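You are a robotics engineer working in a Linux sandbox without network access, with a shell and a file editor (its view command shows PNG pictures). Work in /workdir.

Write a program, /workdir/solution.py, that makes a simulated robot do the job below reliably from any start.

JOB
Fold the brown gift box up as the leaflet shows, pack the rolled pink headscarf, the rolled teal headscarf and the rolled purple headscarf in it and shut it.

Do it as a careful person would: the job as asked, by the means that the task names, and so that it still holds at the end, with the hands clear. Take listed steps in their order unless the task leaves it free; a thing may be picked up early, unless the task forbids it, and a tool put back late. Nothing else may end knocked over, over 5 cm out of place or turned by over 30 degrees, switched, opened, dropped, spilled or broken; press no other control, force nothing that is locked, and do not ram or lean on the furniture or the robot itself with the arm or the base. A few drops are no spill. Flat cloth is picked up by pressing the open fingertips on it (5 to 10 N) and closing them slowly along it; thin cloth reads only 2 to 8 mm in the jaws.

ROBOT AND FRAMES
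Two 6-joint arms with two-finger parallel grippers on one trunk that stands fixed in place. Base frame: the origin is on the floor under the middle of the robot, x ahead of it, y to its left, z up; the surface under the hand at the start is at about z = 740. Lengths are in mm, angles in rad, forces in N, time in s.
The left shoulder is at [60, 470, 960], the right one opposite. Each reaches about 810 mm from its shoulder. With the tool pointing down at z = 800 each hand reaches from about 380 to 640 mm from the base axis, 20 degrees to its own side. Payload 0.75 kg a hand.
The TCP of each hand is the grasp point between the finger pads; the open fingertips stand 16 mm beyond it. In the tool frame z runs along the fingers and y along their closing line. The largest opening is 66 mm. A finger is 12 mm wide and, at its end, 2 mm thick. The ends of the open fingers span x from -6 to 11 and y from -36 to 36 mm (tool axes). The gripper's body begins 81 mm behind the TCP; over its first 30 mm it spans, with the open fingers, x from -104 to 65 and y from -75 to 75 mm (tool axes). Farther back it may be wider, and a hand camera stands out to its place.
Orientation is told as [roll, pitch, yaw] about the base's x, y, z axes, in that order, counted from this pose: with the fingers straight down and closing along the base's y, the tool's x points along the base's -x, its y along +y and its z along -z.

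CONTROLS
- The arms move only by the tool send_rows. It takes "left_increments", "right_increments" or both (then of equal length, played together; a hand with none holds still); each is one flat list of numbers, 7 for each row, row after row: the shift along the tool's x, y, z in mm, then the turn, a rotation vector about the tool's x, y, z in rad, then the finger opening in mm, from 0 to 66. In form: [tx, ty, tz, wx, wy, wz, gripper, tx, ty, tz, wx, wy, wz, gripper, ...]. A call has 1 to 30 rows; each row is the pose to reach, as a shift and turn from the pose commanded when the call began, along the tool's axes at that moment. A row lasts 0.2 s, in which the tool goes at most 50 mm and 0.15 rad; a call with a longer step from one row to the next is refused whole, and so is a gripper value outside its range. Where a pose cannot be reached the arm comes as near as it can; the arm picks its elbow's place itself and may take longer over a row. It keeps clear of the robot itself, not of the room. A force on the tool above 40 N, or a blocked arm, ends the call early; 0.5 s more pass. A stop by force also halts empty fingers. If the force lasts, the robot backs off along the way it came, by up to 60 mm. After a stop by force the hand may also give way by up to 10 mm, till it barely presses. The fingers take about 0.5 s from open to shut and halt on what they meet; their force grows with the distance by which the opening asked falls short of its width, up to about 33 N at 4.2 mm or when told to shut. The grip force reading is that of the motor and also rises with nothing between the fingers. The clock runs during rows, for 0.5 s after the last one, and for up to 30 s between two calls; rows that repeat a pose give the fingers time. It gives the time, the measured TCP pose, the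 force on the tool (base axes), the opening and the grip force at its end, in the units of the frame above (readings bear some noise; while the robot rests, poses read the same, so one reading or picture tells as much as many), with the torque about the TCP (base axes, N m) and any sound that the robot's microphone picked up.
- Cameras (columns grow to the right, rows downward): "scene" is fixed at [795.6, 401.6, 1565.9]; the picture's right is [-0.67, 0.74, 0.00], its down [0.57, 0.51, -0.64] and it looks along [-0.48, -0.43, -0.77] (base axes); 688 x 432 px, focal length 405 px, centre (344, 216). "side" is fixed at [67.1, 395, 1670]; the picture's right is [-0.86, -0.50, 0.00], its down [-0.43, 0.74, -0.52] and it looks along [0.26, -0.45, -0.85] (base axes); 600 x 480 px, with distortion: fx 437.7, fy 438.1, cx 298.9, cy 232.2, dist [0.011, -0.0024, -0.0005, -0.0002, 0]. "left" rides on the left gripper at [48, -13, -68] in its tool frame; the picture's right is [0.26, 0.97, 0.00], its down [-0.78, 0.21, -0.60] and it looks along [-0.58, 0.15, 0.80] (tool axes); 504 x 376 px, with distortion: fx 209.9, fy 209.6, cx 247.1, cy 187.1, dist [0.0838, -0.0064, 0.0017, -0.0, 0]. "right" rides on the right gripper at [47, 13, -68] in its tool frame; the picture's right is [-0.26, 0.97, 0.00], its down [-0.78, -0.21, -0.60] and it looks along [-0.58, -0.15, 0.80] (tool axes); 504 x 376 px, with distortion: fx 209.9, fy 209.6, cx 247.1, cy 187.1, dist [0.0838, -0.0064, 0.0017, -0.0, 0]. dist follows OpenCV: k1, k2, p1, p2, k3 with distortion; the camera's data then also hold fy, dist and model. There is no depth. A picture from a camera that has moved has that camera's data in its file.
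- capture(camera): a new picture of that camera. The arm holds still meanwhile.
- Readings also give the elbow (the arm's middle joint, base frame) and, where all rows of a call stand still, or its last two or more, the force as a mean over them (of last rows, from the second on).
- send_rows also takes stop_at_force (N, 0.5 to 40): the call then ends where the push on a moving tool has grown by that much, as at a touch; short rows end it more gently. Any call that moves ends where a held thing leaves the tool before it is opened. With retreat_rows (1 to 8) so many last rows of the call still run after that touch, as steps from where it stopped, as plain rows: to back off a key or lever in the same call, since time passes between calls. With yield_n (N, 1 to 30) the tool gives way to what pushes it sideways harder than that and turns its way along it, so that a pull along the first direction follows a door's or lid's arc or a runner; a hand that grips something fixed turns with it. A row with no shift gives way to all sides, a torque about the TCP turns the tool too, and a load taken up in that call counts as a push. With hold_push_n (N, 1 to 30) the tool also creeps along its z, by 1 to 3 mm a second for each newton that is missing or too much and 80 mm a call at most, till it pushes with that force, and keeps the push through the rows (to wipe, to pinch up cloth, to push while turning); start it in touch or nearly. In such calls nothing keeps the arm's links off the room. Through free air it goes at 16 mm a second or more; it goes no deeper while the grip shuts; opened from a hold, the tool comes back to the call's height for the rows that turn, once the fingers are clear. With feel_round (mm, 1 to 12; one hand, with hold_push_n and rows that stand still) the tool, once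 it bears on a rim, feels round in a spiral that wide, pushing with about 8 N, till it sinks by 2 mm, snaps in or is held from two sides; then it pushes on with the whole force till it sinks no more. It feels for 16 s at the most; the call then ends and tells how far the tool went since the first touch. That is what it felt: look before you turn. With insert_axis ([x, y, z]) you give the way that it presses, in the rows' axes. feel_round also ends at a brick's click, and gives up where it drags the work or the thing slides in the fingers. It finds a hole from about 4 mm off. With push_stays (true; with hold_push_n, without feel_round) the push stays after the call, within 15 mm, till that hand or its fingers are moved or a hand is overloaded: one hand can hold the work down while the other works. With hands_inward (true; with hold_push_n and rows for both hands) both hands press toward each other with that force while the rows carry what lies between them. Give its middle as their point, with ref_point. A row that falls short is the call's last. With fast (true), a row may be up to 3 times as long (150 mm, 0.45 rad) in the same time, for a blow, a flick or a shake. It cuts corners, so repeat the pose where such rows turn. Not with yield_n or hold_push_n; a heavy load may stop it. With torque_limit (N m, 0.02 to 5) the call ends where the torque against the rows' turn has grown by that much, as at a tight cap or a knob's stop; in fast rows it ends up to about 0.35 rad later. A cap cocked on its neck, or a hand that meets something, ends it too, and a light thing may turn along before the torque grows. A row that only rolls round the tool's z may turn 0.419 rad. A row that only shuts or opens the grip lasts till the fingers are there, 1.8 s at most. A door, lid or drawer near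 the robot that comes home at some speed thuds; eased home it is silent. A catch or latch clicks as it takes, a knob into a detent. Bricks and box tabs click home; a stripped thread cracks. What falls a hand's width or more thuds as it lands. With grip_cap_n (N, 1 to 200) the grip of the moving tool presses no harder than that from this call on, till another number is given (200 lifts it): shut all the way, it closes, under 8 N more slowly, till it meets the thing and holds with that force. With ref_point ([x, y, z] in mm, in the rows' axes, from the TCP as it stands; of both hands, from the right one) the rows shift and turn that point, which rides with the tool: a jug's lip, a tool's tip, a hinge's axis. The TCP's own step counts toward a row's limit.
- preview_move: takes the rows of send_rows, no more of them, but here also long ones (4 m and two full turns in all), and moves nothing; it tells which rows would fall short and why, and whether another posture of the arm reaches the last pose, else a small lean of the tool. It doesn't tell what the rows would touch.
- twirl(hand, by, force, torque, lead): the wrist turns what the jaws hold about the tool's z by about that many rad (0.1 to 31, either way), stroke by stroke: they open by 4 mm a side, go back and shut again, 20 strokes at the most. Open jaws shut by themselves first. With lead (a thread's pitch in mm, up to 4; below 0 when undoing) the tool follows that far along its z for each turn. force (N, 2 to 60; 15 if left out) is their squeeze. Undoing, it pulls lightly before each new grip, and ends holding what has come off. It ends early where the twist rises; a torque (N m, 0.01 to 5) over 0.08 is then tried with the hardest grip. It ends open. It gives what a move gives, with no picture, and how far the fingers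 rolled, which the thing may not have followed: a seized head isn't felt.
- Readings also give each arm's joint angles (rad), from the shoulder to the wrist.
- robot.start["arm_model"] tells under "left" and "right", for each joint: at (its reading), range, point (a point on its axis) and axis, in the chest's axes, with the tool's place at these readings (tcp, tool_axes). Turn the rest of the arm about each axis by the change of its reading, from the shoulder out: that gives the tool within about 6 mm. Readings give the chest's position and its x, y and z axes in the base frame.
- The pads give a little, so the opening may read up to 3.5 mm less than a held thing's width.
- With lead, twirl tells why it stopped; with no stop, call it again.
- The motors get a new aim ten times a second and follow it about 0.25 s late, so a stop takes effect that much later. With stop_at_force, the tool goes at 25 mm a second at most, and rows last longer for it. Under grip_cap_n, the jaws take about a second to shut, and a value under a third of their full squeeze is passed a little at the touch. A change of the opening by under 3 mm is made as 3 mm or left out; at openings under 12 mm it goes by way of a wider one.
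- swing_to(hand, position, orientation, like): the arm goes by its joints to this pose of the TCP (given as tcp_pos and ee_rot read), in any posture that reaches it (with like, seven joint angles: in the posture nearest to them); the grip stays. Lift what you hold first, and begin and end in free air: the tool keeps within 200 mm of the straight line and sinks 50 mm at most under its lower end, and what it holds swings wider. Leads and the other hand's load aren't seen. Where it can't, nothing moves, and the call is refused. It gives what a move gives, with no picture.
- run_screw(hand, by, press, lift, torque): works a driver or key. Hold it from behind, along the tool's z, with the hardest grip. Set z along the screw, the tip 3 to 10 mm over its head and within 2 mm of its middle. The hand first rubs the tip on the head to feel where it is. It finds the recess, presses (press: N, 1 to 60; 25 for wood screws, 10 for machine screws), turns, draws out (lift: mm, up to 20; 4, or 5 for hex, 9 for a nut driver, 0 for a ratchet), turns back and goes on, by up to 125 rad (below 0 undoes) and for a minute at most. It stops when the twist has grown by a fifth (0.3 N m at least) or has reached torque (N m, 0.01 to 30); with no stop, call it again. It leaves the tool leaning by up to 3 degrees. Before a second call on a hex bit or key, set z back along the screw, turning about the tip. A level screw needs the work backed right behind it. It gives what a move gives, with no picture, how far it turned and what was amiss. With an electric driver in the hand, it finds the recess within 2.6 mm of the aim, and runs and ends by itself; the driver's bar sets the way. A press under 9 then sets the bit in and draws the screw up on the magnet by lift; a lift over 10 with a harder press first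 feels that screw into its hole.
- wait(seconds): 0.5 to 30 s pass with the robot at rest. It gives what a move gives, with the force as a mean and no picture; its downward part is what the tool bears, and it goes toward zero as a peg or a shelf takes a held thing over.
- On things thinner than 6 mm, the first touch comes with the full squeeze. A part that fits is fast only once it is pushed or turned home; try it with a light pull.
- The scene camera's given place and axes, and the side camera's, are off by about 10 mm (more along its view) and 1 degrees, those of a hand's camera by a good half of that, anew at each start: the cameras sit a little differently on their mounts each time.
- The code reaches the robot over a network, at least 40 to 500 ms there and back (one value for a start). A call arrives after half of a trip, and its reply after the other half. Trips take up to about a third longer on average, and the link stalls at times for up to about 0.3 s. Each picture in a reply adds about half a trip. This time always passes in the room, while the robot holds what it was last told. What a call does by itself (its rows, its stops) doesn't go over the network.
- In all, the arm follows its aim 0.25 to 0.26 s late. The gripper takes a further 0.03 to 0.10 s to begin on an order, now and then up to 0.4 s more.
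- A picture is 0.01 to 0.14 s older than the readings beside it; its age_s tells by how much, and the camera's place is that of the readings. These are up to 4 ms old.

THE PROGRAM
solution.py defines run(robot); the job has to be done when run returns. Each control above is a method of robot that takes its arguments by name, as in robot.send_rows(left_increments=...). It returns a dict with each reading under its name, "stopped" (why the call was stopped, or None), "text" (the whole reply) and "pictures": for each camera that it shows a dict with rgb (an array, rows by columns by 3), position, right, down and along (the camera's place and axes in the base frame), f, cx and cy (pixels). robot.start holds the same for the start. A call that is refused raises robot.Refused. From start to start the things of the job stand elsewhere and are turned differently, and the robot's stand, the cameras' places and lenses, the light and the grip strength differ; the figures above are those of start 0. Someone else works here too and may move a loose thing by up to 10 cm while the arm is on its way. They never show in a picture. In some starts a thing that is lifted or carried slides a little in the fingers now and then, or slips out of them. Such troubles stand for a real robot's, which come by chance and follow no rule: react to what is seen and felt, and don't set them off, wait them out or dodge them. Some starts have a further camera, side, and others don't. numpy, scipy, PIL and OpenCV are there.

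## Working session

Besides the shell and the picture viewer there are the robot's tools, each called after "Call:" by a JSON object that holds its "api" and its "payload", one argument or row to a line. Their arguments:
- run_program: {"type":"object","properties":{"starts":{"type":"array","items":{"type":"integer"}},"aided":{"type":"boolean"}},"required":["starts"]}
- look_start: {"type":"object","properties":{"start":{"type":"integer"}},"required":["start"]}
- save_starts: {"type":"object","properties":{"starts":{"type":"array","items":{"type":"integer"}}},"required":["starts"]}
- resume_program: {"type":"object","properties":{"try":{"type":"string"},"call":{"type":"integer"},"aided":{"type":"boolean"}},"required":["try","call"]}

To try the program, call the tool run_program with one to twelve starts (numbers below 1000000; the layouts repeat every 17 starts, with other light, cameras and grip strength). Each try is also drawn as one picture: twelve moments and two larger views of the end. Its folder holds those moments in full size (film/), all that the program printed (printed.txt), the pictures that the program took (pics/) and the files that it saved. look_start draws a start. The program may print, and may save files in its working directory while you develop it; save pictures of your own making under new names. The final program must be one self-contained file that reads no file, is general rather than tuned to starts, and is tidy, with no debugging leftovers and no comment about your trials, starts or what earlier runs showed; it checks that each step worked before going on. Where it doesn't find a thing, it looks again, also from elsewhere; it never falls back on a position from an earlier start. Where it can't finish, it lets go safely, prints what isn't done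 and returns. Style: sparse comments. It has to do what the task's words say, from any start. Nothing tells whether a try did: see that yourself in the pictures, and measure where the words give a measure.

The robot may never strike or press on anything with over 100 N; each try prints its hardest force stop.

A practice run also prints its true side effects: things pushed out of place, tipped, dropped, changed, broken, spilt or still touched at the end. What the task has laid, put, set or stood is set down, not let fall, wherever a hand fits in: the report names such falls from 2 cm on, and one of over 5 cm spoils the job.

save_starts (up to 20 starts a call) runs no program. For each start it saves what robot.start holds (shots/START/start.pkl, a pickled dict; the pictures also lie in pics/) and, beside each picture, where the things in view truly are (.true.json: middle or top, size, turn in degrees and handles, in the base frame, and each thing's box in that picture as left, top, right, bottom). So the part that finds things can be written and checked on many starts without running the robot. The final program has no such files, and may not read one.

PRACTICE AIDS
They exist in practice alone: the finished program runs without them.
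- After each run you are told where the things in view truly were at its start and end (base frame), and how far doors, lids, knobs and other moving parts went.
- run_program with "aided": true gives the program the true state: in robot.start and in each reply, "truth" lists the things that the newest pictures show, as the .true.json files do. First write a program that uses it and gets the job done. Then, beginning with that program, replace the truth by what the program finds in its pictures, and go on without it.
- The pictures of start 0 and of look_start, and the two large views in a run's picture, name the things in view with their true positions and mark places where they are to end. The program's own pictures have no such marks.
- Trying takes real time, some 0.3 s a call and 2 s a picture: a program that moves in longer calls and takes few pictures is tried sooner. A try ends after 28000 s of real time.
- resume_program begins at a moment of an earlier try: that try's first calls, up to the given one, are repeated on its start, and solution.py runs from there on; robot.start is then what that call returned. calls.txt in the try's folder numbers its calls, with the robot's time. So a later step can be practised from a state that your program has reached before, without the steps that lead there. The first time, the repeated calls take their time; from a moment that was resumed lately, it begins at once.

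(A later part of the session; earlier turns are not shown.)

```bash
cd /workdir && ls -la . src dev runs && cat build.sh && cat src/10_kin.py src/20_rig.py
```

```text
.:
total 76
drwxr-xr-x  9 agent agent  4096 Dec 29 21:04 .
drwxr-xr-x 22 root  root   4096 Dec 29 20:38 ..
drwxr-xr-x  2 agent agent  4096 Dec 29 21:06 __pycache__
-rwxr-xr-x  1 agent agent    92 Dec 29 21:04 build.sh
drwxr-xr-x  2 agent agent  4096 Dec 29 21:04 dev
drwxr-xr-x  2 agent agent  4096 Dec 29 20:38 pics
drwxr-xr-x 13 agent agent  4096 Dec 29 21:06 runs
drwxr-xr-x 19 agent agent  4096 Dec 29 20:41 shots
-rw-r--r--  1 agent agent 25349 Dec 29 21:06 solution.py
drwxr-xr-x  2 agent agent  4096 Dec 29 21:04 src
drwxr-xr-x  3 agent agent  4096 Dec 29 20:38 start0
-rw-r--r--  1 agent agent  1136 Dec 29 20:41 tab.py

dev:
total 160
drwxr-xr-x 2 agent agent   4096 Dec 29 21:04 .
drwxr-xr-x 9 agent agent   4096 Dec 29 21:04 ..
-rw-r--r-- 1 agent agent   1550 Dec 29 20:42 base0.py
-rw-r--r-- 1 agent agent   2671 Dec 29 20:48 base1.py
-rw-r--r-- 1 agent agent 102554 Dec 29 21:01 calib.pkl
-rw-r--r-- 1 agent agent   3494 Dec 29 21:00 cam.py
-rw-r--r-- 1 agent agent   3074 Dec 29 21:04 dbg.py
-rw-r--r-- 1 agent agent   2225 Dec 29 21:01 errfit.py
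-rw-r--r-- 1 agent agent   2476 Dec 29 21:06 exp.py
-rw-r--r-- 1 agent agent   4133 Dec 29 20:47 fing.py
-rw-r--r-- 1 agent agent   1080 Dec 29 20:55 kin.py
-rw-r--r-- 1 agent agent   7245 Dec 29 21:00 lib.py
-rw-r--r-- 1 agent agent    542 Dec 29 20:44 mont.py

runs:
total 52
drwxr-xr-x 13 agent agent 4096 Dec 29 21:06 .
drwxr-xr-x  9 agent agent 4096 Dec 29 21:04 ..
drwxr-xr-x  3 agent agent 4096 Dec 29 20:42 002_start4
drwxr-xr-x  4 agent agent 4096 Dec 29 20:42 003_start12
drwxr-xr-x  4 agent agent 4096 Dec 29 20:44 004_start4
drwxr-xr-x  4 agent agent 4096 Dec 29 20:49 005_start4
drwxr-xr-x  4 agent agent 4096 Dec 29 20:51 006_start4
drwxr-xr-x  4 agent agent 4096 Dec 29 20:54 007_start4
drwxr-xr-x  4 agent agent 4096 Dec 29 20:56 008_start4
drwxr-xr-x  4 agent agent 4096 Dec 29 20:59 009_start16
drwxr-xr-x  4 agent agent 4096 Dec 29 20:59 009_start4
drwxr-xr-x  4 agent agent 4096 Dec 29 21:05 010_start4
drwxr-xr-x  4 agent agent 4096 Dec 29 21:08 011_start4

src:
total 36
drwxr-xr-x 2 agent agent 4096 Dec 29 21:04 .
drwxr-xr-x 9 agent agent 4096 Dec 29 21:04 ..
-rw-r--r-- 1 agent agent 4380 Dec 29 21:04 10_kin.py
-rw-r--r-- 1 agent agent 4027 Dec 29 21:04 20_rig.py
-rw-r--r-- 1 agent agent 4575 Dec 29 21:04 30_view.py
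-rw-r--r-- 1 agent agent 6817 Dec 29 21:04 40_box.py
#!/bin/bash
cd /workdir; cat src/*.py "$@" > solution.py; python3 -m py_compile solution.py
"""Folds a mailer box from its flat blank, packs three rolled scarves in it and shuts it."""
import cv2
import numpy as np
from scipy.ndimage import map_coordinates
from scipy.optimize import least_squares
from scipy.spatial.transform import Rotation

TABLE = 740.0
UP = np.array([0.0, 0.0, 1.0])
rad = np.radians


class Failed(Exception):
    pass


# ---------------------------------------------------------------- geometry

def vec(*v):
    return np.array(v, float)


def unit(v):
    return v / (np.linalg.norm(v, axis=-1, keepdims=True) + 1e-12)


def turn(v):
    return cv2.Rodrigues(np.asarray(v, float))[0]


def turn_of(R):
    return Rotation.from_matrix(R).as_rotvec()


def rot_y(a):
    c, s = np.cos(a), np.sin(a)
    return np.array([[c, 0, s], [0, 1, 0], [-s, 0, c]])


def rot_z(a):
    c, s = np.cos(a), np.sin(a)
    return np.array([[c, -s, 0], [s, c, 0], [0, 0, 1]])


def aim(z, x):
    """Tool axes with the fingers along z and the camera side towards x."""
    z = unit(vec(*z))
    x = unit(vec(*x) - z * np.dot(x, z))
    return np.stack([x, np.cross(z, x), z], 1)


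def wrap(a, period=2 * np.pi):
    return (a + period / 2) % period - period / 2


# ---------------------------------------------------------------- arms

UPPER, FORE, TOOL, CRANK = 305.94, 300.0, 199.7, 0.1974
Q_LOW = vec(-2.9, -1.7, 0.33, -2.9, 0.25, -2.95)
Q_HIGH = vec(2.9, 1.17, 3.0, 2.9, 2.12, 2.95)
STIFF = vec(70, 190, 190, 60, 110, 20)
BAND = vec(7, 12, 7, 4, 4, 7) / 1000
TIP_X, TIP_Z = 2.6, 16.0


class Hand:
    """One arm. Its joints read off by `offset`, and trail their aim by `sag` and friction."""

    def __init__(self, name, reading):
        self.name = name
        self.side = 1 if name == "left" else -1
        self.shoulder = vec(60, 470 * self.side, 960)
        self.offset, self.shift, self.lean = np.zeros(6), np.zeros(3), np.eye(3)
        self.eye = vec(47.65, -12.75 * self.side, -68.4)
        self.eye_axes = np.array([[0.2558 * self.side, 0.9667, 0], [-0.7757, 0.2053 * self.side, -0.5967],
                                  [-0.5769, 0.1526 * self.side, 0.8024]]).T
        self.sag, self.band, self.way = np.zeros(6), BAND.copy(), np.zeros(6)
        self.read(reading)
        self.aimed = self.q.copy()
        self.goal = self.q.copy()
        self.grip = float(np.clip(self.width, 0, 66))

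    def read(self, r):
        mirror = vec(-1, 1, 1, -1, 1, -1) if self.side > 0 else 1
        self.q = np.array(r[self.name + "_joint angles"])[[0, 1, 3, 4, 5, 6]] * mirror
        self.width = r[self.name + "_width"]
        self.force = np.array(r[self.name + "_force"], float)

    def chain(self, q):
        base = rot_z(q[0])
        fore = base @ rot_y(q[1] + q[2])
        R = fore @ rot_z(q[3]) @ rot_y(q[4]) @ rot_z(q[5])
        elbow = UPPER * (base @ rot_y(q[1] + CRANK))[:, 2]
        return elbow, elbow + FORE * fore[:, 2], R

    def nominal(self, q):
        _, wrist, R = self.chain(q)
        return self.shoulder + wrist + TOOL * R[:, 2], R

    def pose(self, q=None):
        _, wrist, R = self.chain((self.q if q is None else q) + self.offset)
        return self.shoulder + self.shift + self.lean @ (wrist + TOOL * R[:, 2]), self.lean @ R

    def solve(self, p, R):
        """The joint readings for a true pose, or None if it is out of reach."""
        w = self.lean.T @ (p - TOOL * R[:, 2] - self.shoulder - self.shift)
        d = np.linalg.norm(w)
        if not 100 < d < UPPER + FORE - 0.1:
            return None
        swing, dip = np.arctan2(w[1], w[0]), np.arctan2(np.hypot(w[0], w[1]), w[2])
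        upper = dip - np.arccos((UPPER ** 2 + d * d - FORE ** 2) / (2 * UPPER * d))
        fore = dip + np.arccos((FORE ** 2 + d * d - UPPER ** 2) / (2 * FORE * d))
        M = (self.lean @ rot_z(swing) @ rot_y(fore)).T @ R
        q = vec(swing, upper - CRANK, fore - upper + CRANK, np.arctan2(M[1, 2], M[0, 2]),
                np.arccos(np.clip(M[2, 2], -1, 1)), np.arctan2(M[2, 1], -M[2, 0])) - self.offset
        return q if np.all((q > Q_LOW) & (q < Q_HIGH)) else None

    def jacobian(self, q, point=(TIP_X, 0, TIP_Z)):
        at = lambda p, R: p + R @ point
        here = at(*self.nominal(q))
        return np.stack([(at(*self.nominal(q + e)) - here) * 1e4 for e in np.eye(6) * 1e-4], 1)

    def eye_pose(self, q=None):
        p, R = self.pose(q)
        return p + R @ self.eye, R @ self.eye_axes


class Rig:
    """Plays joint paths on the robot, leading each joint by its friction."""

    def __init__(self, robot):
        self.robot = robot
        self.left, self.right = self.hands = [Hand(n, robot.start) for n in ("left", "right")]
        self.heard = ""

    def other(self, hand):
        return self.right if hand is self.left else self.left

    def note(self, reply):
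        for hand in self.hands:
            hand.read(reply)
        self.heard += " ".join(line for line in reply["text"].split("\n") if "click" in line)
        return reply

    @staticmethod
    def lead(hand, path, push):
        aims, here, way = [], hand.q, hand.way
        for i, (q, _) in enumerate(path):
            step = q - here
            moving = np.abs(step) > 0.0015
            way = np.where(moving, np.sign(step), way if i else 0)
            here = np.where(moving, q, here)
            a = q - hand.sag + hand.band * way
            if push is not None:
                a = a + hand.jacobian(q).T @ push / 1000 / STIFF
            aims.append(a)
        hand.way = way
        return aims

    def play(self, paths, push=None, **options):
        """paths: {hand: [(joints, opening), ...]}; push: {hand: force that its tips put on the world}."""
        push = push or {}
        count = max(map(len, paths.values()))
        paths = {h: list(p) + [p[-1]] * (count - len(p)) for h, p in paths.items()}
        before = {h: h.q.copy() for h in paths}
        aims = {h: [h.aimed] + self.lead(h, p, push.get(h)) for h, p in paths.items()}
        rows = {h: [] for h in paths}
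        for i in range(count):
            parts = 1
            for h in paths:
                (p0, R0), (p1, R1) = h.nominal(aims[h][i]), h.nominal(aims[h][i + 1])
                size = max(np.linalg.norm(p1 - p0) / 44, np.linalg.norm(turn_of(R0.T @ R1)) / 0.135)
                parts = max(parts, int(np.ceil(size)))
            for h in paths:
                a, b = aims[h][i], aims[h][i + 1]
                rows[h] += [(a + (b - a) * (k + 1) / parts, paths[h][i][1]) for k in range(parts)]
        total = len(next(iter(rows.values())))
        for i in range(0, total, 30):
            args = {}
            for h in paths:
                p0, R0 = h.nominal(h.aimed)
                flat = []
                for a, grip in rows[h][i:i + 30]:
                    p, R = h.nominal(a)
                    flat += [*(R0.T @ (p - p0)), *turn_of(R0.T @ R), np.clip(grip, 0, 66)]
                args[h.name + "_increments"] = [float(x) for x in flat]
                h.aimed, h.grip = a, grip
            reply = self.note(self.robot.send_rows(**args, **options))
            short = [h for h in paths if reply["stopped"] or h.name + " hand out of reach" in reply["text"]]
            if short:
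                self.trouble(reply)
                for h in short:
                    h.aimed, h.goal = h.q - h.sag, h.q.copy()
                return False
        for h, path in paths.items():
            h.goal = path[-1][0]
            if h not in push:
                moved = (np.abs(h.q - before[h]) > 0.004) & (h.way != 0)
                h.sag += np.where(moved, 0.4, 0) * np.clip(h.q - h.goal, -0.015, 0.015)
        return True

    def trouble(self, reply):
        pass

    def settle(self, *hands, within=1.2, tries=4):
        for _ in range(tries):
            off = [h for h in hands if self.miss(h) > within]
            if not off:
                return
            for h in off:
                stuck = np.abs(h.q - h.goal) > 0.002
                h.sag += np.where(stuck, 0.5, 0) * np.clip(h.q - h.goal, -0.01, 0.01)
            self.play({h: [(h.goal, h.grip)] for h in off})

    @staticmethod
    def miss(hand):
        (p, R), (g, G) = hand.pose(), hand.pose(hand.goal)
        return max(np.linalg.norm(p + R @ (0, y, TIP_Z) - g - G @ (0, y, TIP_Z)) for y in (-30, 30))

    def picture(self, hand):
        data = self.robot.capture(camera=hand.name)["pictures"][hand.name]
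        return View(data, hand)
```

```bash
cd /workdir && cat src/30_view.py src/40_box.py dev/dbg.py dev/exp.py dev/mont.py dev/cam.py
```

```text
# ---------------------------------------------------------------- pictures

def sample(image, uv, order=1):
    return map_coordinates(image, [uv[..., 1], uv[..., 0]], order=order, mode="nearest")


def peak(score, steps):
    """Place and height of the best score along each row, to a fraction of a step."""
    k = score.argmax(1).clip(1, len(steps) - 2)
    a, b, c = (score[np.arange(len(k)), k + d] for d in (-1, 0, 1))
    return steps[k] + (steps[1] - steps[0]) * np.clip(0.5 * (a - c) / np.minimum(a - 2 * b + c, -1e-6), -1, 1), b


class View:
    def __init__(self, data, hand=None):
        self.rgb = np.asarray(data["rgb"])
        self.focal = vec(data["f"], data.get("fy", data["f"]))
        self.centre = vec(data["cx"], data["cy"])
        self.dist = np.array(data.get("dist", np.zeros(5)), float)
        self.hand = hand
        if hand:
            self.q, self.width = hand.q.copy(), hand.width
            self.p, self.R = hand.eye_pose()
        else:
            self.p = np.array(data["position"], float)
            self.R = np.stack([data[k] for k in ("right", "down", "along")], 1).astype(float)
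        f = cv2.GaussianBlur(self.rgb.astype(np.float32), (0, 0), 0.8)
        self.smooth = f
        self.warm, self.light = f[..., 0] - f[..., 2], f.mean(2)
        dark = (f.max(2) < 0.42 * np.percentile(f.max(2), 75)).astype(np.uint8)
        dark = cv2.morphologyEx(dark, cv2.MORPH_OPEN, np.ones((7, 7), np.uint8))
        self.hidden = cv2.dilate(dark, np.ones((9, 9), np.uint8))

    def project(self, points, p=None, R=None):
        c = (points - (self.p if p is None else p)) @ (self.R if R is None else R)
        xy = c[..., :2] / np.maximum(c[..., 2:], 1e-3)
        x, y = xy[..., 0], xy[..., 1]
        k1, k2, p1, p2, k3 = self.dist
        r = np.minimum(x * x + y * y, 4)
        s = 1 + r * (k1 + r * (k2 + r * k3))
        bent = np.stack([x * s + 2 * p1 * x * y + p2 * (r + 2 * x * x), y * s + p1 * (r + 2 * y * y) + 2 * p2 * x * y], -1)
        return self.centre + self.focal * bent

    def inside(self, uv, margin=4):
        h, w = self.light.shape
        return (uv[..., 0] > margin) & (uv[..., 0] < w - 1 - margin) & (uv[..., 1] > margin) & (uv[..., 1] < h - 1 - margin)

    def clear(self, uv):
        return self.inside(uv) & (sample(self.hidden, uv, 0) == 0)


def finger_corners(width, sign, length=32):
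    return np.array([(x, sign * (width / 2 + 0.22 + 0.082 * d + t), TIP_Z - d) for d in (0, length)
                     for x in (-2.3 - 0.32 * d, 7.6 + 0.237 * d) for t in (0, 2.1 + 0.266 * d)])


def finger_edges(view, eye, axes, reach):
    """Points on the fingers' outline (tool frame), where each is seen, and the edge's normal there."""
    points, ahead, middles = [], [], []
    for sign in (-1, 1):
        corners = finger_corners(view.width, sign)
        uv = view.project(corners, eye, axes)
        hull = cv2.convexHull(uv.astype(np.float32), returnPoints=False).ravel()
        for a, b in zip(hull, np.roll(hull, -1)):
            length = np.linalg.norm(uv[a] - uv[b])
            if min(a, b) < 4 and length > 8:
                for t in np.arange(3, length - 2.9, 2 if length < 30 else 4) / length:
                    points.append(corners[a] + (corners[b] - corners[a]) * t)
                    ahead.append(points[-1] + (corners[b] - corners[a]) * 0.01)
                    middles.append(uv.mean(0))
    points = np.array(points)
    uv = view.project(points, eye, axes)
    n = unit(view.project(np.array(ahead), eye, axes) - uv)[:, ::-1] * (1, -1)
    n *= np.sign(((uv - middles) * n).sum(1))[:, None]
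    steps = np.arange(-reach, reach + 0.1, 0.5)
    line = uv[:, None] + steps[:, None] * n[:, None]
    level = np.log(view.light + 15)
    off, rise = peak(sample(level, line + n[:, None]) - sample(level, line - n[:, None]), steps)
    ok = rise > 0.15
    return points[ok], (uv + off[:, None] * n)[ok], n[ok]


def fit_eye(hand, views):
    """Finds the hand camera's true place on the gripper from the fingers' outline."""
    x = np.zeros(6)
    place = lambda x: (hand.eye + x[:3], turn(x[3:]) @ hand.eye_axes)
    for reach in (26, 16, 8, 4, 3):
        seen = [finger_edges(v, *place(x), reach) for v in views]
        error = lambda x: np.concatenate([((v.project(P, *place(x)) - uv) * n).sum(1) / np.sqrt(len(views))
                                          for v, (P, uv, n) in zip(views, seen)] + [x[:3] / 6, x[3:] / 0.012])
        x = least_squares(error, x, loss="cauchy", f_scale=max(reach / 8, 0.5), x_scale="jac").x
    hand.eye, hand.eye_axes = place(x)


# ---------------------------------------------------------------- the box

CARD = 3.0


def mirrored(half):
    return half + [(-x, y) for x, y in half[::-1]]


def box_panels():
    """name: (parent, a point on its crease, its way out from the crease, outline), all in the flat blank."""
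    panels = {
        "base": (None, (0, 0), (0, 0), mirrored([(96.5, -71.5), (96.5, 71.5)])),
        "front": ("base", (0, -71.5), (0, -1), mirrored([(98, -119.5), (98, -71.5)])),
        "top": ("front", (0, -119.5), (0, -1), mirrored([(93.7, -126.3), (94, -119.5)])),
        "inner": ("top", (0, -126.3), (0, -1), mirrored([(91, -172), (93.7, -126.3)])),
        "back": ("base", (0, 71.5), (0, 1), mirrored([(96.7, 71.5), (96.7, 119.5)])),
        "lid": ("back", (0, 119.5), (0, 1), mirrored([(93, 119.5), (93, 252.7)])),
        "flap": ("lid", (0, 252.7), (0, 1), mirrored([(87, 252.7), (76, 292.5)])),
    }
    for s, tag in ((1, "+"), (-1, "-")):
        shape = lambda *corners: [(s * x, y) for x, y in corners][::s]
        panels["side" + tag] = ("base", (s * 96.5, 0), (s, 0), shape((96.5, -68), (144.5, -68), (144.5, 68), (96.5, 68)))
        panels["front ear" + tag] = ("side" + tag, (0, -68), (0, -1),
                                     shape((100, -68), (100, -127.2), (133.3, -127.2), (142.8, -108), (142.8, -68)))
        panels["back ear" + tag] = ("side" + tag, (0, 68), (0, 1),
                                    shape((100, 68), (142.8, 68), (142.8, 104.5), (133, 124), (100, 124)))
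        panels["wing" + tag] = ("lid", (s * 92, 0), (s, 0), shape((93, 126.3), (101, 128), (110, 134.3), (120, 147),
                                                                  (132, 169.5), (132, 231), (93, 245.8)))
    return panels


PANELS = box_panels()
RIM = [(0, -172), (35, -172), (37, -175), (69, -175), (71, -172), (91, -172), (94, -119.5), (98, -119.5), None,
       (100, -127.2), (133.3, -127.2), (142.8, -108), (142.8, -68), (144.5, -68), (144.5, 68), (142.8, 68),
       (142.8, 104.5), (133, 124), (100, 124), None, (93, 126.3), (101, 128), (110, 134.3), (120, 147), (132, 169.5),
       (132, 231), (93, 245.8), (93, 252.7), (87, 252.7), (76, 292.5), (0, 292.5), None,
       (35, -67), (35, -62.3), (71, -62.3), (71, -67), (35, -67)]


def rim_points(step=4):
    """Points on the flat blank's upper rim and the way out of the card at each."""
    points, outs = [], []
    for a, b in zip(RIM, RIM[1:]):
        if a and b and (length := np.hypot(b[0] - a[0], b[1] - a[1])) > 12:
            t = (vec(*b) - a) / length
            for s in np.arange(3, length - 2.9, step):
                for side in (1, -1):
                    points.append((*((a + t * s) * (side, 1)), CARD))
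                    outs.append((side * t[1], -t[0], 0))
    return np.array(points), np.array(outs)


RIM_POINTS, RIM_OUTS = rim_points()


class Box:
    def __init__(self, x, y, yaw, angles=None):
        self.x, self.y, self.yaw = x, y, yaw
        self.angles = dict.fromkeys(PANELS, 0.0) | (angles or {})

    def copy(self, **angles):
        return Box(self.x, self.y, self.yaw, self.angles | angles)

    @property
    def R(self):
        return rot_z(self.yaw)

    def at(self, *p):
        return vec(self.x, self.y, TABLE) + np.asarray(p[0] if len(p) == 1 else p, float) @ self.R.T

    def way(self, *d):
        return self.R @ vec(*d)

    def frames(self):
        """For each panel the turn and shift that take it from the flat blank into the room."""
        frames = {"base": (self.R, self.at(0, 0, 0))}
        for name, (parent, crease, out, _) in PANELS.items():
            if parent:
                R, t = frames[parent]
                fold = turn(vec(out[1], -out[0], 0) * rad(self.angles[name]))
                pivot = vec(*crease, CARD / 2)
                frames[name] = R @ fold, t + R @ (pivot - fold @ pivot)
        return frames


def fit_flat(view, box, reaches=(24, 16, 10, 6, 4, 3, 3)):
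    """The camera's true pose, fitted to the flat blank's rim: place, axes, information and points used."""
    P, out = box.at(RIM_POINTS), RIM_OUTS @ box.R.T
    along = np.cross(out, UP)
    p, R = view.p, view.R
    for reach in reaches:
        uv = view.project(P, p, R)
        n = unit(view.project(P + along / 2, p, R) - uv)[:, ::-1] * (1, -1)
        n *= np.sign(((view.project(P + out / 2, p, R) - uv) * n).sum(1))[:, None]
        steps = np.arange(-reach, reach + 0.1, 0.5)
        line = uv[:, None] + steps[:, None] * n[:, None]
        drop = sample(view.warm, line - 1.5 * n[:, None]) - sample(view.warm, line + 1.5 * n[:, None])
        off, height = peak(drop * view.clear(line), steps)
        ok = (height > 12) & view.clear(uv) & ((P - p) @ R[:, 2] > 20)
        J = np.stack([((view.project(P, p + e[:3], turn(e[3:]) @ R) - uv) * n).sum(1) / e.sum()
                      for e in np.diag([0.1] * 3 + [1e-4] * 3)], 1)
        weight = ok * 1.0
        for _ in range(8):
            info = (J.T * weight) @ J
            x = np.linalg.solve(info + np.diag([1e-3] * 3 + [100] * 3) * reach, (J.T * weight) @ off)
            weight = ok / (1 + ((off - J @ x) / max(reach / 8, 0.5)) ** 2)
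        p, R = p + x[:3], turn(x[3:]) @ R
    return p, R, info, int((weight > 0.5).sum())


def calibrate(hands, views, box):
    """Finds both arms' reading errors and the blank's place from hand pictures of the flat blank."""
    fits = []
    for view in views:
        view.p, view.R = view.hand.eye_pose(view.q)
        p, R, info, count = fit_flat(view, box)
        if count > 50:
            spread = np.linalg.inv(info + np.diag([1e-4] * 3 + [1] * 3)) * 0.3 + np.diag([0.6 ** 2] * 3 + [0.0015 ** 2] * 3)
            fits.append((view, p, R, np.linalg.cholesky(np.linalg.inv(spread)).T))
    prior = vec(*[.012, .008, .008, .05, .035, .03, 9, 9, 1.5, .003, .003, .008, .008, .008] * 2, 50, 50, .3)
    eyes = [(h.eye, h.eye_axes) for h in hands]
    tip, middle = vec(TIP_X, 0, TIP_Z), box.at(0, 0, 0)

    def errors(x):
        for h, (eye, axes), v in zip(hands, eyes, (x[:14], x[14:28])):
            h.offset, h.shift, h.lean = v[:6].copy(), v[6:9].copy(), turn([v[9], v[10], 0])
            h.eye, h.eye_axes = tip + turn(v[11:]) @ (eye - tip), turn(v[11:]) @ axes
        B = rot_z(x[30])
        out = []
        for view, p, R, weight in fits:
            q, Q = view.hand.eye_pose(view.q)
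            out.append(weight @ np.r_[B.T @ (q - middle - (x[28], x[29], 0)) + middle - p, turn_of(B.T @ Q @ R.T)])
        return np.concatenate(out + [x / prior])

    x = least_squares(errors, np.zeros(31), loss="soft_l1", f_scale=1.5, x_scale=prior).x
    misfit = np.sqrt((errors(x)[:-31].reshape(-1, 6) ** 2).mean(1))
    good = [f[0] for f, m in zip(fits, misfit) if m < 2.5]
    return Box(box.x + x[28], box.y + x[29], box.yaw + x[30]), good, misfit


import pickle
np.set_printoptions(precision=1, suppress=True, linewidth=170)
NAMES = {'left side': 'side-', 'right side': 'side+', 'left front ear': 'front ear-', 'right front ear': 'front ear+', 'left back ear': 'back ear-',
         'right back ear': 'back ear+', 'front wall': 'front', 'wall top': 'top', 'inner wall': 'inner', 'back wall': 'back', 'lid': 'lid', 'lid flap': 'flap',
         'left lid wing': 'wing-', 'right lid wing': 'wing+', '': 'base'}
def true_things(r):
    return {NAMES.get(t['name'].replace('brown gift box', '').strip(), t['name']): t for t in r.get('truth', [])}
def truth(rig, cams=('scene',), tag='', only=None):
    T = {}
    for c in cams:
        T |= true_things(rig.robot.capture(camera=c))
    b = T.get('base', {})
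    print('  T', tag, b.get('centre'), b.get('yaw'), b.get('tilt'), {k: t['now'] for k, t in T.items() if abs(t.get('now', 0)) > .4 and (not only or k in only)})
    return T
def _trouble(self, reply):
    print('  TROUBLE', [l[:150] for l in reply['text'].split('\n') if not l.startswith(('left_', 'right_', 'time', 'chest', 'truth')) and 'joints allow' not in l])
Rig.trouble = _trouble
def save_state(rig, name, **more):
    pickle.dump(([h.__dict__ for h in rig.hands], more), open(name, 'wb'))
def load_state(rig, name):
    hs, more = pickle.load(open(name, 'rb'))
    for h, d in zip(rig.hands, hs): h.__dict__.update(d)
    return more
def jmove(rig, h, q, g=None, **kw):
    n = int(np.ceil(max(abs(q - h.goal).max() / .1, 2)))
    return rig.play({h: [(h.goal + (q - h.goal) * (k + 1) / n, h.grip if g is None else g) for k in range(n)]}, **kw)
def lpath(h, p, R, g=None, v=30):
    p0, R0 = h.pose(h.goal); r = turn_of(R0.T @ R)
    n = int(np.ceil(max(np.linalg.norm(p - p0) / v, np.linalg.norm(r) / (v / 300), 1)))
    P = [(h.solve(p0 + (p - p0) * (k + 1) / n, R0 @ turn(r * (k + 1) / n)), h.grip if g is None else g) for k in range(n)]
    assert all(q is not None for q, _ in P), 'unreachable'
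    return P
def dev_calibrate(rig):
    b = true_things(rig.robot.start)['base']; box = Box(*b['centre'][:2], rad(b['yaw'])); views = []
    for h in rig.hands:
        o = rig.other(h)
        jmove(rig, o, o.solve(vec(280, o.side * 420, 1000), aim((0, 0, -1), (-1, 0, 0))))
        for dy, yaw, tilt, z in ((60, -1.7, .1, 900), (0, -.6, .3, 880), (40, .4, -.1, 920), (-30, 1.4, .35, 870), (60, 2.2, .1, 900)):
            x = rot_z(h.side * -1.0 + yaw * h.side) @ vec(-1, 0, 0)
            R = aim(-UP + x * tilt + vec(0, -h.side * .25, 0), x)
            look = R @ vec(-.3, 0, .95); p = box.at(0, 50 + h.side * dy, 0) + look * (z + 70 - TABLE) / look[2] - R @ h.eye
            q = h.solve(p, R)
            if q is None: print('no', h.name, yaw); continue
            jmove(rig, h, q, 66); views.append(rig.picture(h))
        fit_eye(h, [v for v in views if v.hand is h])
    box2, good, mis = calibrate(rig.hands, views, box)
    print('calib', mis, box2.x - box.x, box2.y - box.y, np.degrees(box2.yaw - box.yaw))
    for h in rig.hands: print(h.offset * 1e3, h.shift, h.sag * 1e3)
    return box2
def run(robot):
    rig = Rig(robot); box = Box(**load_state(rig, '/workdir/runs/010_start4/state.pkl')['box']); L, H = rig.hands
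    box.y += 1
    def pinch(o, i):
        O, I = box.at(-96.5 - o[0], -35, o[1]), box.at(-96.5 - i[0], -35, i[1])
        x = box.way(0, -1, 0); y = unit(O - I); z = np.cross(x, y); z *= -np.sign(z[2]); R = aim(z, x)
        return (O + I) / 2 - R @ vec(TIP_X, 0, TIP_Z), R, np.linalg.norm(O - I) - .4
    def show(tag):
        p, R = H.pose(); tips = sorted([tuple((box.R.T @ (p + R @ vec(TIP_X, s * (H.width / 2 + .2), TIP_Z) - box.at(-96.5, -35, 0)) * (-1, 1, 1))) for s in (1, -1)])
        print(tag, np.array(tips).ravel()[[0,2,3,5]], 'F', H.force, end=' '); truth(rig, ('right',))
    p, R = H.pose(); rig.play({H: lpath(H, p + 15 * UP, R)})
    p, R, w = pinch((53, 6), (-13, 9)); rig.play({H: lpath(H, p, R, v=15)}); rig.settle(H)
    F = {H: vec(0, 0, -5)}
    def stage(list_, F=F):
        P = []
        for o, i in list_:
            p, R, w = pinch(o, i); P.append((H.solve(p, R), w))
        rig.play({H: P}, F)
    stage([((53, 1), (-13, 3))] * 2 + [((48, 1), (-13, 3)), ((48, 1), (-10, 3))] + [((48 * np.cos(rad(a)), 48 * np.sin(rad(a))), (-d, 3)) for a, d in zip(np.linspace(5, 42, 8), np.linspace(9, 5, 8))]); show('lift')
    rig.play({H: [(H.goal, 66)] * 3}, F); show('open')
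    p, R = H.pose(); rig.play({H: lpath(H, p + 8 * UP, R)})
    RL = aim(box.way(0, -1, -1.1), box.way(0, 1, -1)); hold = box.at(55, 55, 3) - RL @ vec(TIP_X, 0, TIP_Z)
    def outer(u, z, th=0):
        R = aim(box.way(np.sin(rad(th)), .25, -np.cos(rad(th))), box.way(0, -1, 0)); s = -np.sign((R[:, 1] @ box.way(1, 0, 0)))
        return box.at(-96.5 - u, -45, z) - R @ vec(TIP_X, s * 33.2, TIP_Z), R
    rig.play({H: lpath(H, *outer(54, 25))}); rig.play({H: lpath(H, *outer(54, 7))})
    jmove(rig, L, L.solve(hold + 80 * UP, RL), 0); rig.play({L: lpath(L, hold + 8 * UP, RL, v=20)}); rig.settle(L)
    rig.play({L: [(L.solve(hold, RL), 0)] * 2}, {L: vec(0, 0, -10)}); print('hold', L.force); show('held')
    for u, z in ((44, 8), (36, 20), (26, 28), (12, 30)):
        rig.play({H: lpath(H, *outer(u, z), v=4)}); show((u, z))
    rig.play({H: lpath(H, *outer(50, 30), v=10)}); show('back')
    for u in (1, -12, -22, -32):
        rig.play({H: lpath(H, *outer(u, 28), v=8)}); show(u)
        rig.play({H: lpath(H, *outer(45, 28), v=10)}); show('back')
    robot.wait(seconds=20); show('later')
    save_state(rig, 'state.pkl', box=vars(box))
import sys,glob
from PIL import Image,ImageDraw
# mont.py cols scale files...
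c=int(sys.argv[1]);s=float(sys.argv[2]);fs=sys.argv[3:]
ims=[Image.open(f).convert('RGB') for f in fs]
w=int(max(i.size[0] for i in ims)*s);h=int(max(i.size[1] for i in ims)*s)
M=Image.new('RGB',(w*c,h*((len(ims)+c-1)//c)))
for j,(im,f) in enumerate(zip(ims,fs)):
    im=im.resize((int(im.size[0]*s),int(im.size[1]*s)),Image.LANCZOS)
    ImageDraw.Draw(im).text((3,3),f.split('/')[-1][:-4],fill=(255,255,0))
    M.paste(im,((j%c)*w,(j//c)*h))
M.save('/tmp/m.png')
import numpy as np, cv2, json
from PIL import Image
def load(f):
    f=f[:-4] if f.endswith('.png') else f
    c=json.load(open(f+'.json'))
    for k in('position','right','down','along'): c[k]=np.array(c[k],float)
    c['rgb']=np.array(Image.open(f+'.png').convert('RGB'))
    return c
def proj(c,P):
    P=np.asarray(P,float)-c['position']
    x,y,z=P@c['right'],P@c['down'],P@c['along']
    z=np.maximum(z,1e-3);x=x/z;y=y/z
    if 'dist' in c:
        k1,k2,p1,p2,k3=c['dist'];r=np.minimum(x*x+y*y,4);s=1+k1*r+k2*r*r+k3*r**3
        x,y=x*s+2*p1*x*y+p2*(r+2*x*x),y*s+p1*(r+2*y*y)+2*p2*x*y
    return np.stack([c['cx']+c['f']*x,c['cy']+c.get('fy',c['f'])*y],-1)
from scipy.spatial.transform import Rotation as Rot
from scipy.ndimage import map_coordinates
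HALF=[(0,-172),(35,-172),(37,-175),(69,-175),(71,-172),(91,-172),(94,-119.5),(98,-119.5),(98,-71.5),(98.5,-71.5),(98.5,-127.2),(133.3,-127.2),(142.8,-108),(142.8,-68),(144.5,-68),(144.5,68),(142.8,68),(142.8,104.5),(133,124),(98.5,124),(98.5,71.5),(96.7,71.5),(96.7,119.5),(93,119.5),(93,126.3),(101,128),(110,134.3),(120,147),(132,169.5),(132,231),(93,245.8),(93,252.7),(87,252.7),(76,292.5),(0,292.5)]
def samples(half=None,step=4):
    half=np.array(HALF if half is None else half,float)
    poly=np.vstack([half,half[::-1][1:-1]*[-1,1]])
    P=[];T=[]
    def add(poly,minl=12):
        for a,b in zip(poly,np.roll(poly,-1,0)):
            L=np.linalg.norm(b-a)
            if L<minl: continue
            t=(b-a)/L
            if abs(t[0])<.01 and 94<abs(a[0])<99: continue
            for s in np.arange(3,L-2.9,step): P.append(a+t*s);T.append(t)
    add(poly)
    for a,b in((35,71),(-71,-35)): add(np.array([(a,-67),(a,-62.3),(b,-62.3),(b,-67)]))
    P=np.array(P);T=np.array(T)
    return np.c_[P,np.full(len(P),3.)],np.c_[T,np.zeros(len(P))]
def moved(c,x):
    d=dict(c);R=Rot.from_rotvec(x[3:6]).as_matrix()
    d['position']=c['position']+x[:3]
    for k in('right','down','along'): d[k]=R@c[k]
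    return d
def feat(rgb):
    f=rgb.astype(np.float32)
    F=cv2.GaussianBlur(f[...,0]-f[...,2],(0,0),0.8)
    v=cv2.GaussianBlur(f.max(2),(0,0),1)
    dark=cv2.morphologyEx((v<65).astype(np.uint8),cv2.MORPH_OPEN,np.ones((7,7),np.uint8))
    return F,cv2.dilate(dark,np.ones((9,9),np.uint8))>0
def fit(c,P,T,rngs=(25,16,10,6,4,3,3),dbg=False):
    F,bad=feat(c['rgb']);H,W=F.shape
    N=np.cross(T,[0,0,1.])
    for rg in rngs:
        uv=proj(c,P);t=proj(c,P+T*.5)-uv;t/=np.linalg.norm(t,axis=1)[:,None]+1e-9
        n=np.c_[t[:,1],-t[:,0]];n*=np.sign(((proj(c,P+N*.5)-uv)*n).sum(1))[:,None]
        s=np.arange(-rg,rg+.1,.5)
        Q=uv[:,None]+s[None,:,None]*n[:,None]
        smp=lambda A,Q,o=1:map_coordinates(A,[Q[...,1],Q[...,0]],order=o,mode='nearest')
        G=smp(F,Q-1.5*n[:,None])-smp(F,Q+1.5*n[:,None])
        G[smp(bad.astype(np.uint8),Q,0)>0]=0
        k=G.argmax(1).clip(1,len(s)-2);i=np.arange(len(k))
        a,b,d=G[i,k-1],G[i,k],G[i,k+1]
        off=s[k]+.5*np.clip(.5*(a-d)/np.minimum(a-2*b+d,-1e-6),-1,1)
        ok=(b>15)&(uv[:,0]>4)&(uv[:,0]<W-5)&(uv[:,1]>4)&(uv[:,1]<H-5)&((P-c['position'])@c['along']>20)&(smp(bad.astype(np.uint8),uv,0)==0)
        J=np.stack([((proj(moved(c,e),P)-uv)*n).sum(1)/e.sum() for e in np.diag([.1]*3+[1e-4]*3)],1)
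        x=np.zeros(6);w=ok*1.
        for it in range(8):
            x=np.linalg.solve((J.T*w)@J+np.diag([1e-3]*3+[100]*3)*rg,(J.T*w)@off)
            r=off-J@x;w=ok/(1+(r/max(rg/8,.5))**2)
        c=moved(c,x)
    return c,r,ok,np.linalg.inv((J.T*w)@J)
```

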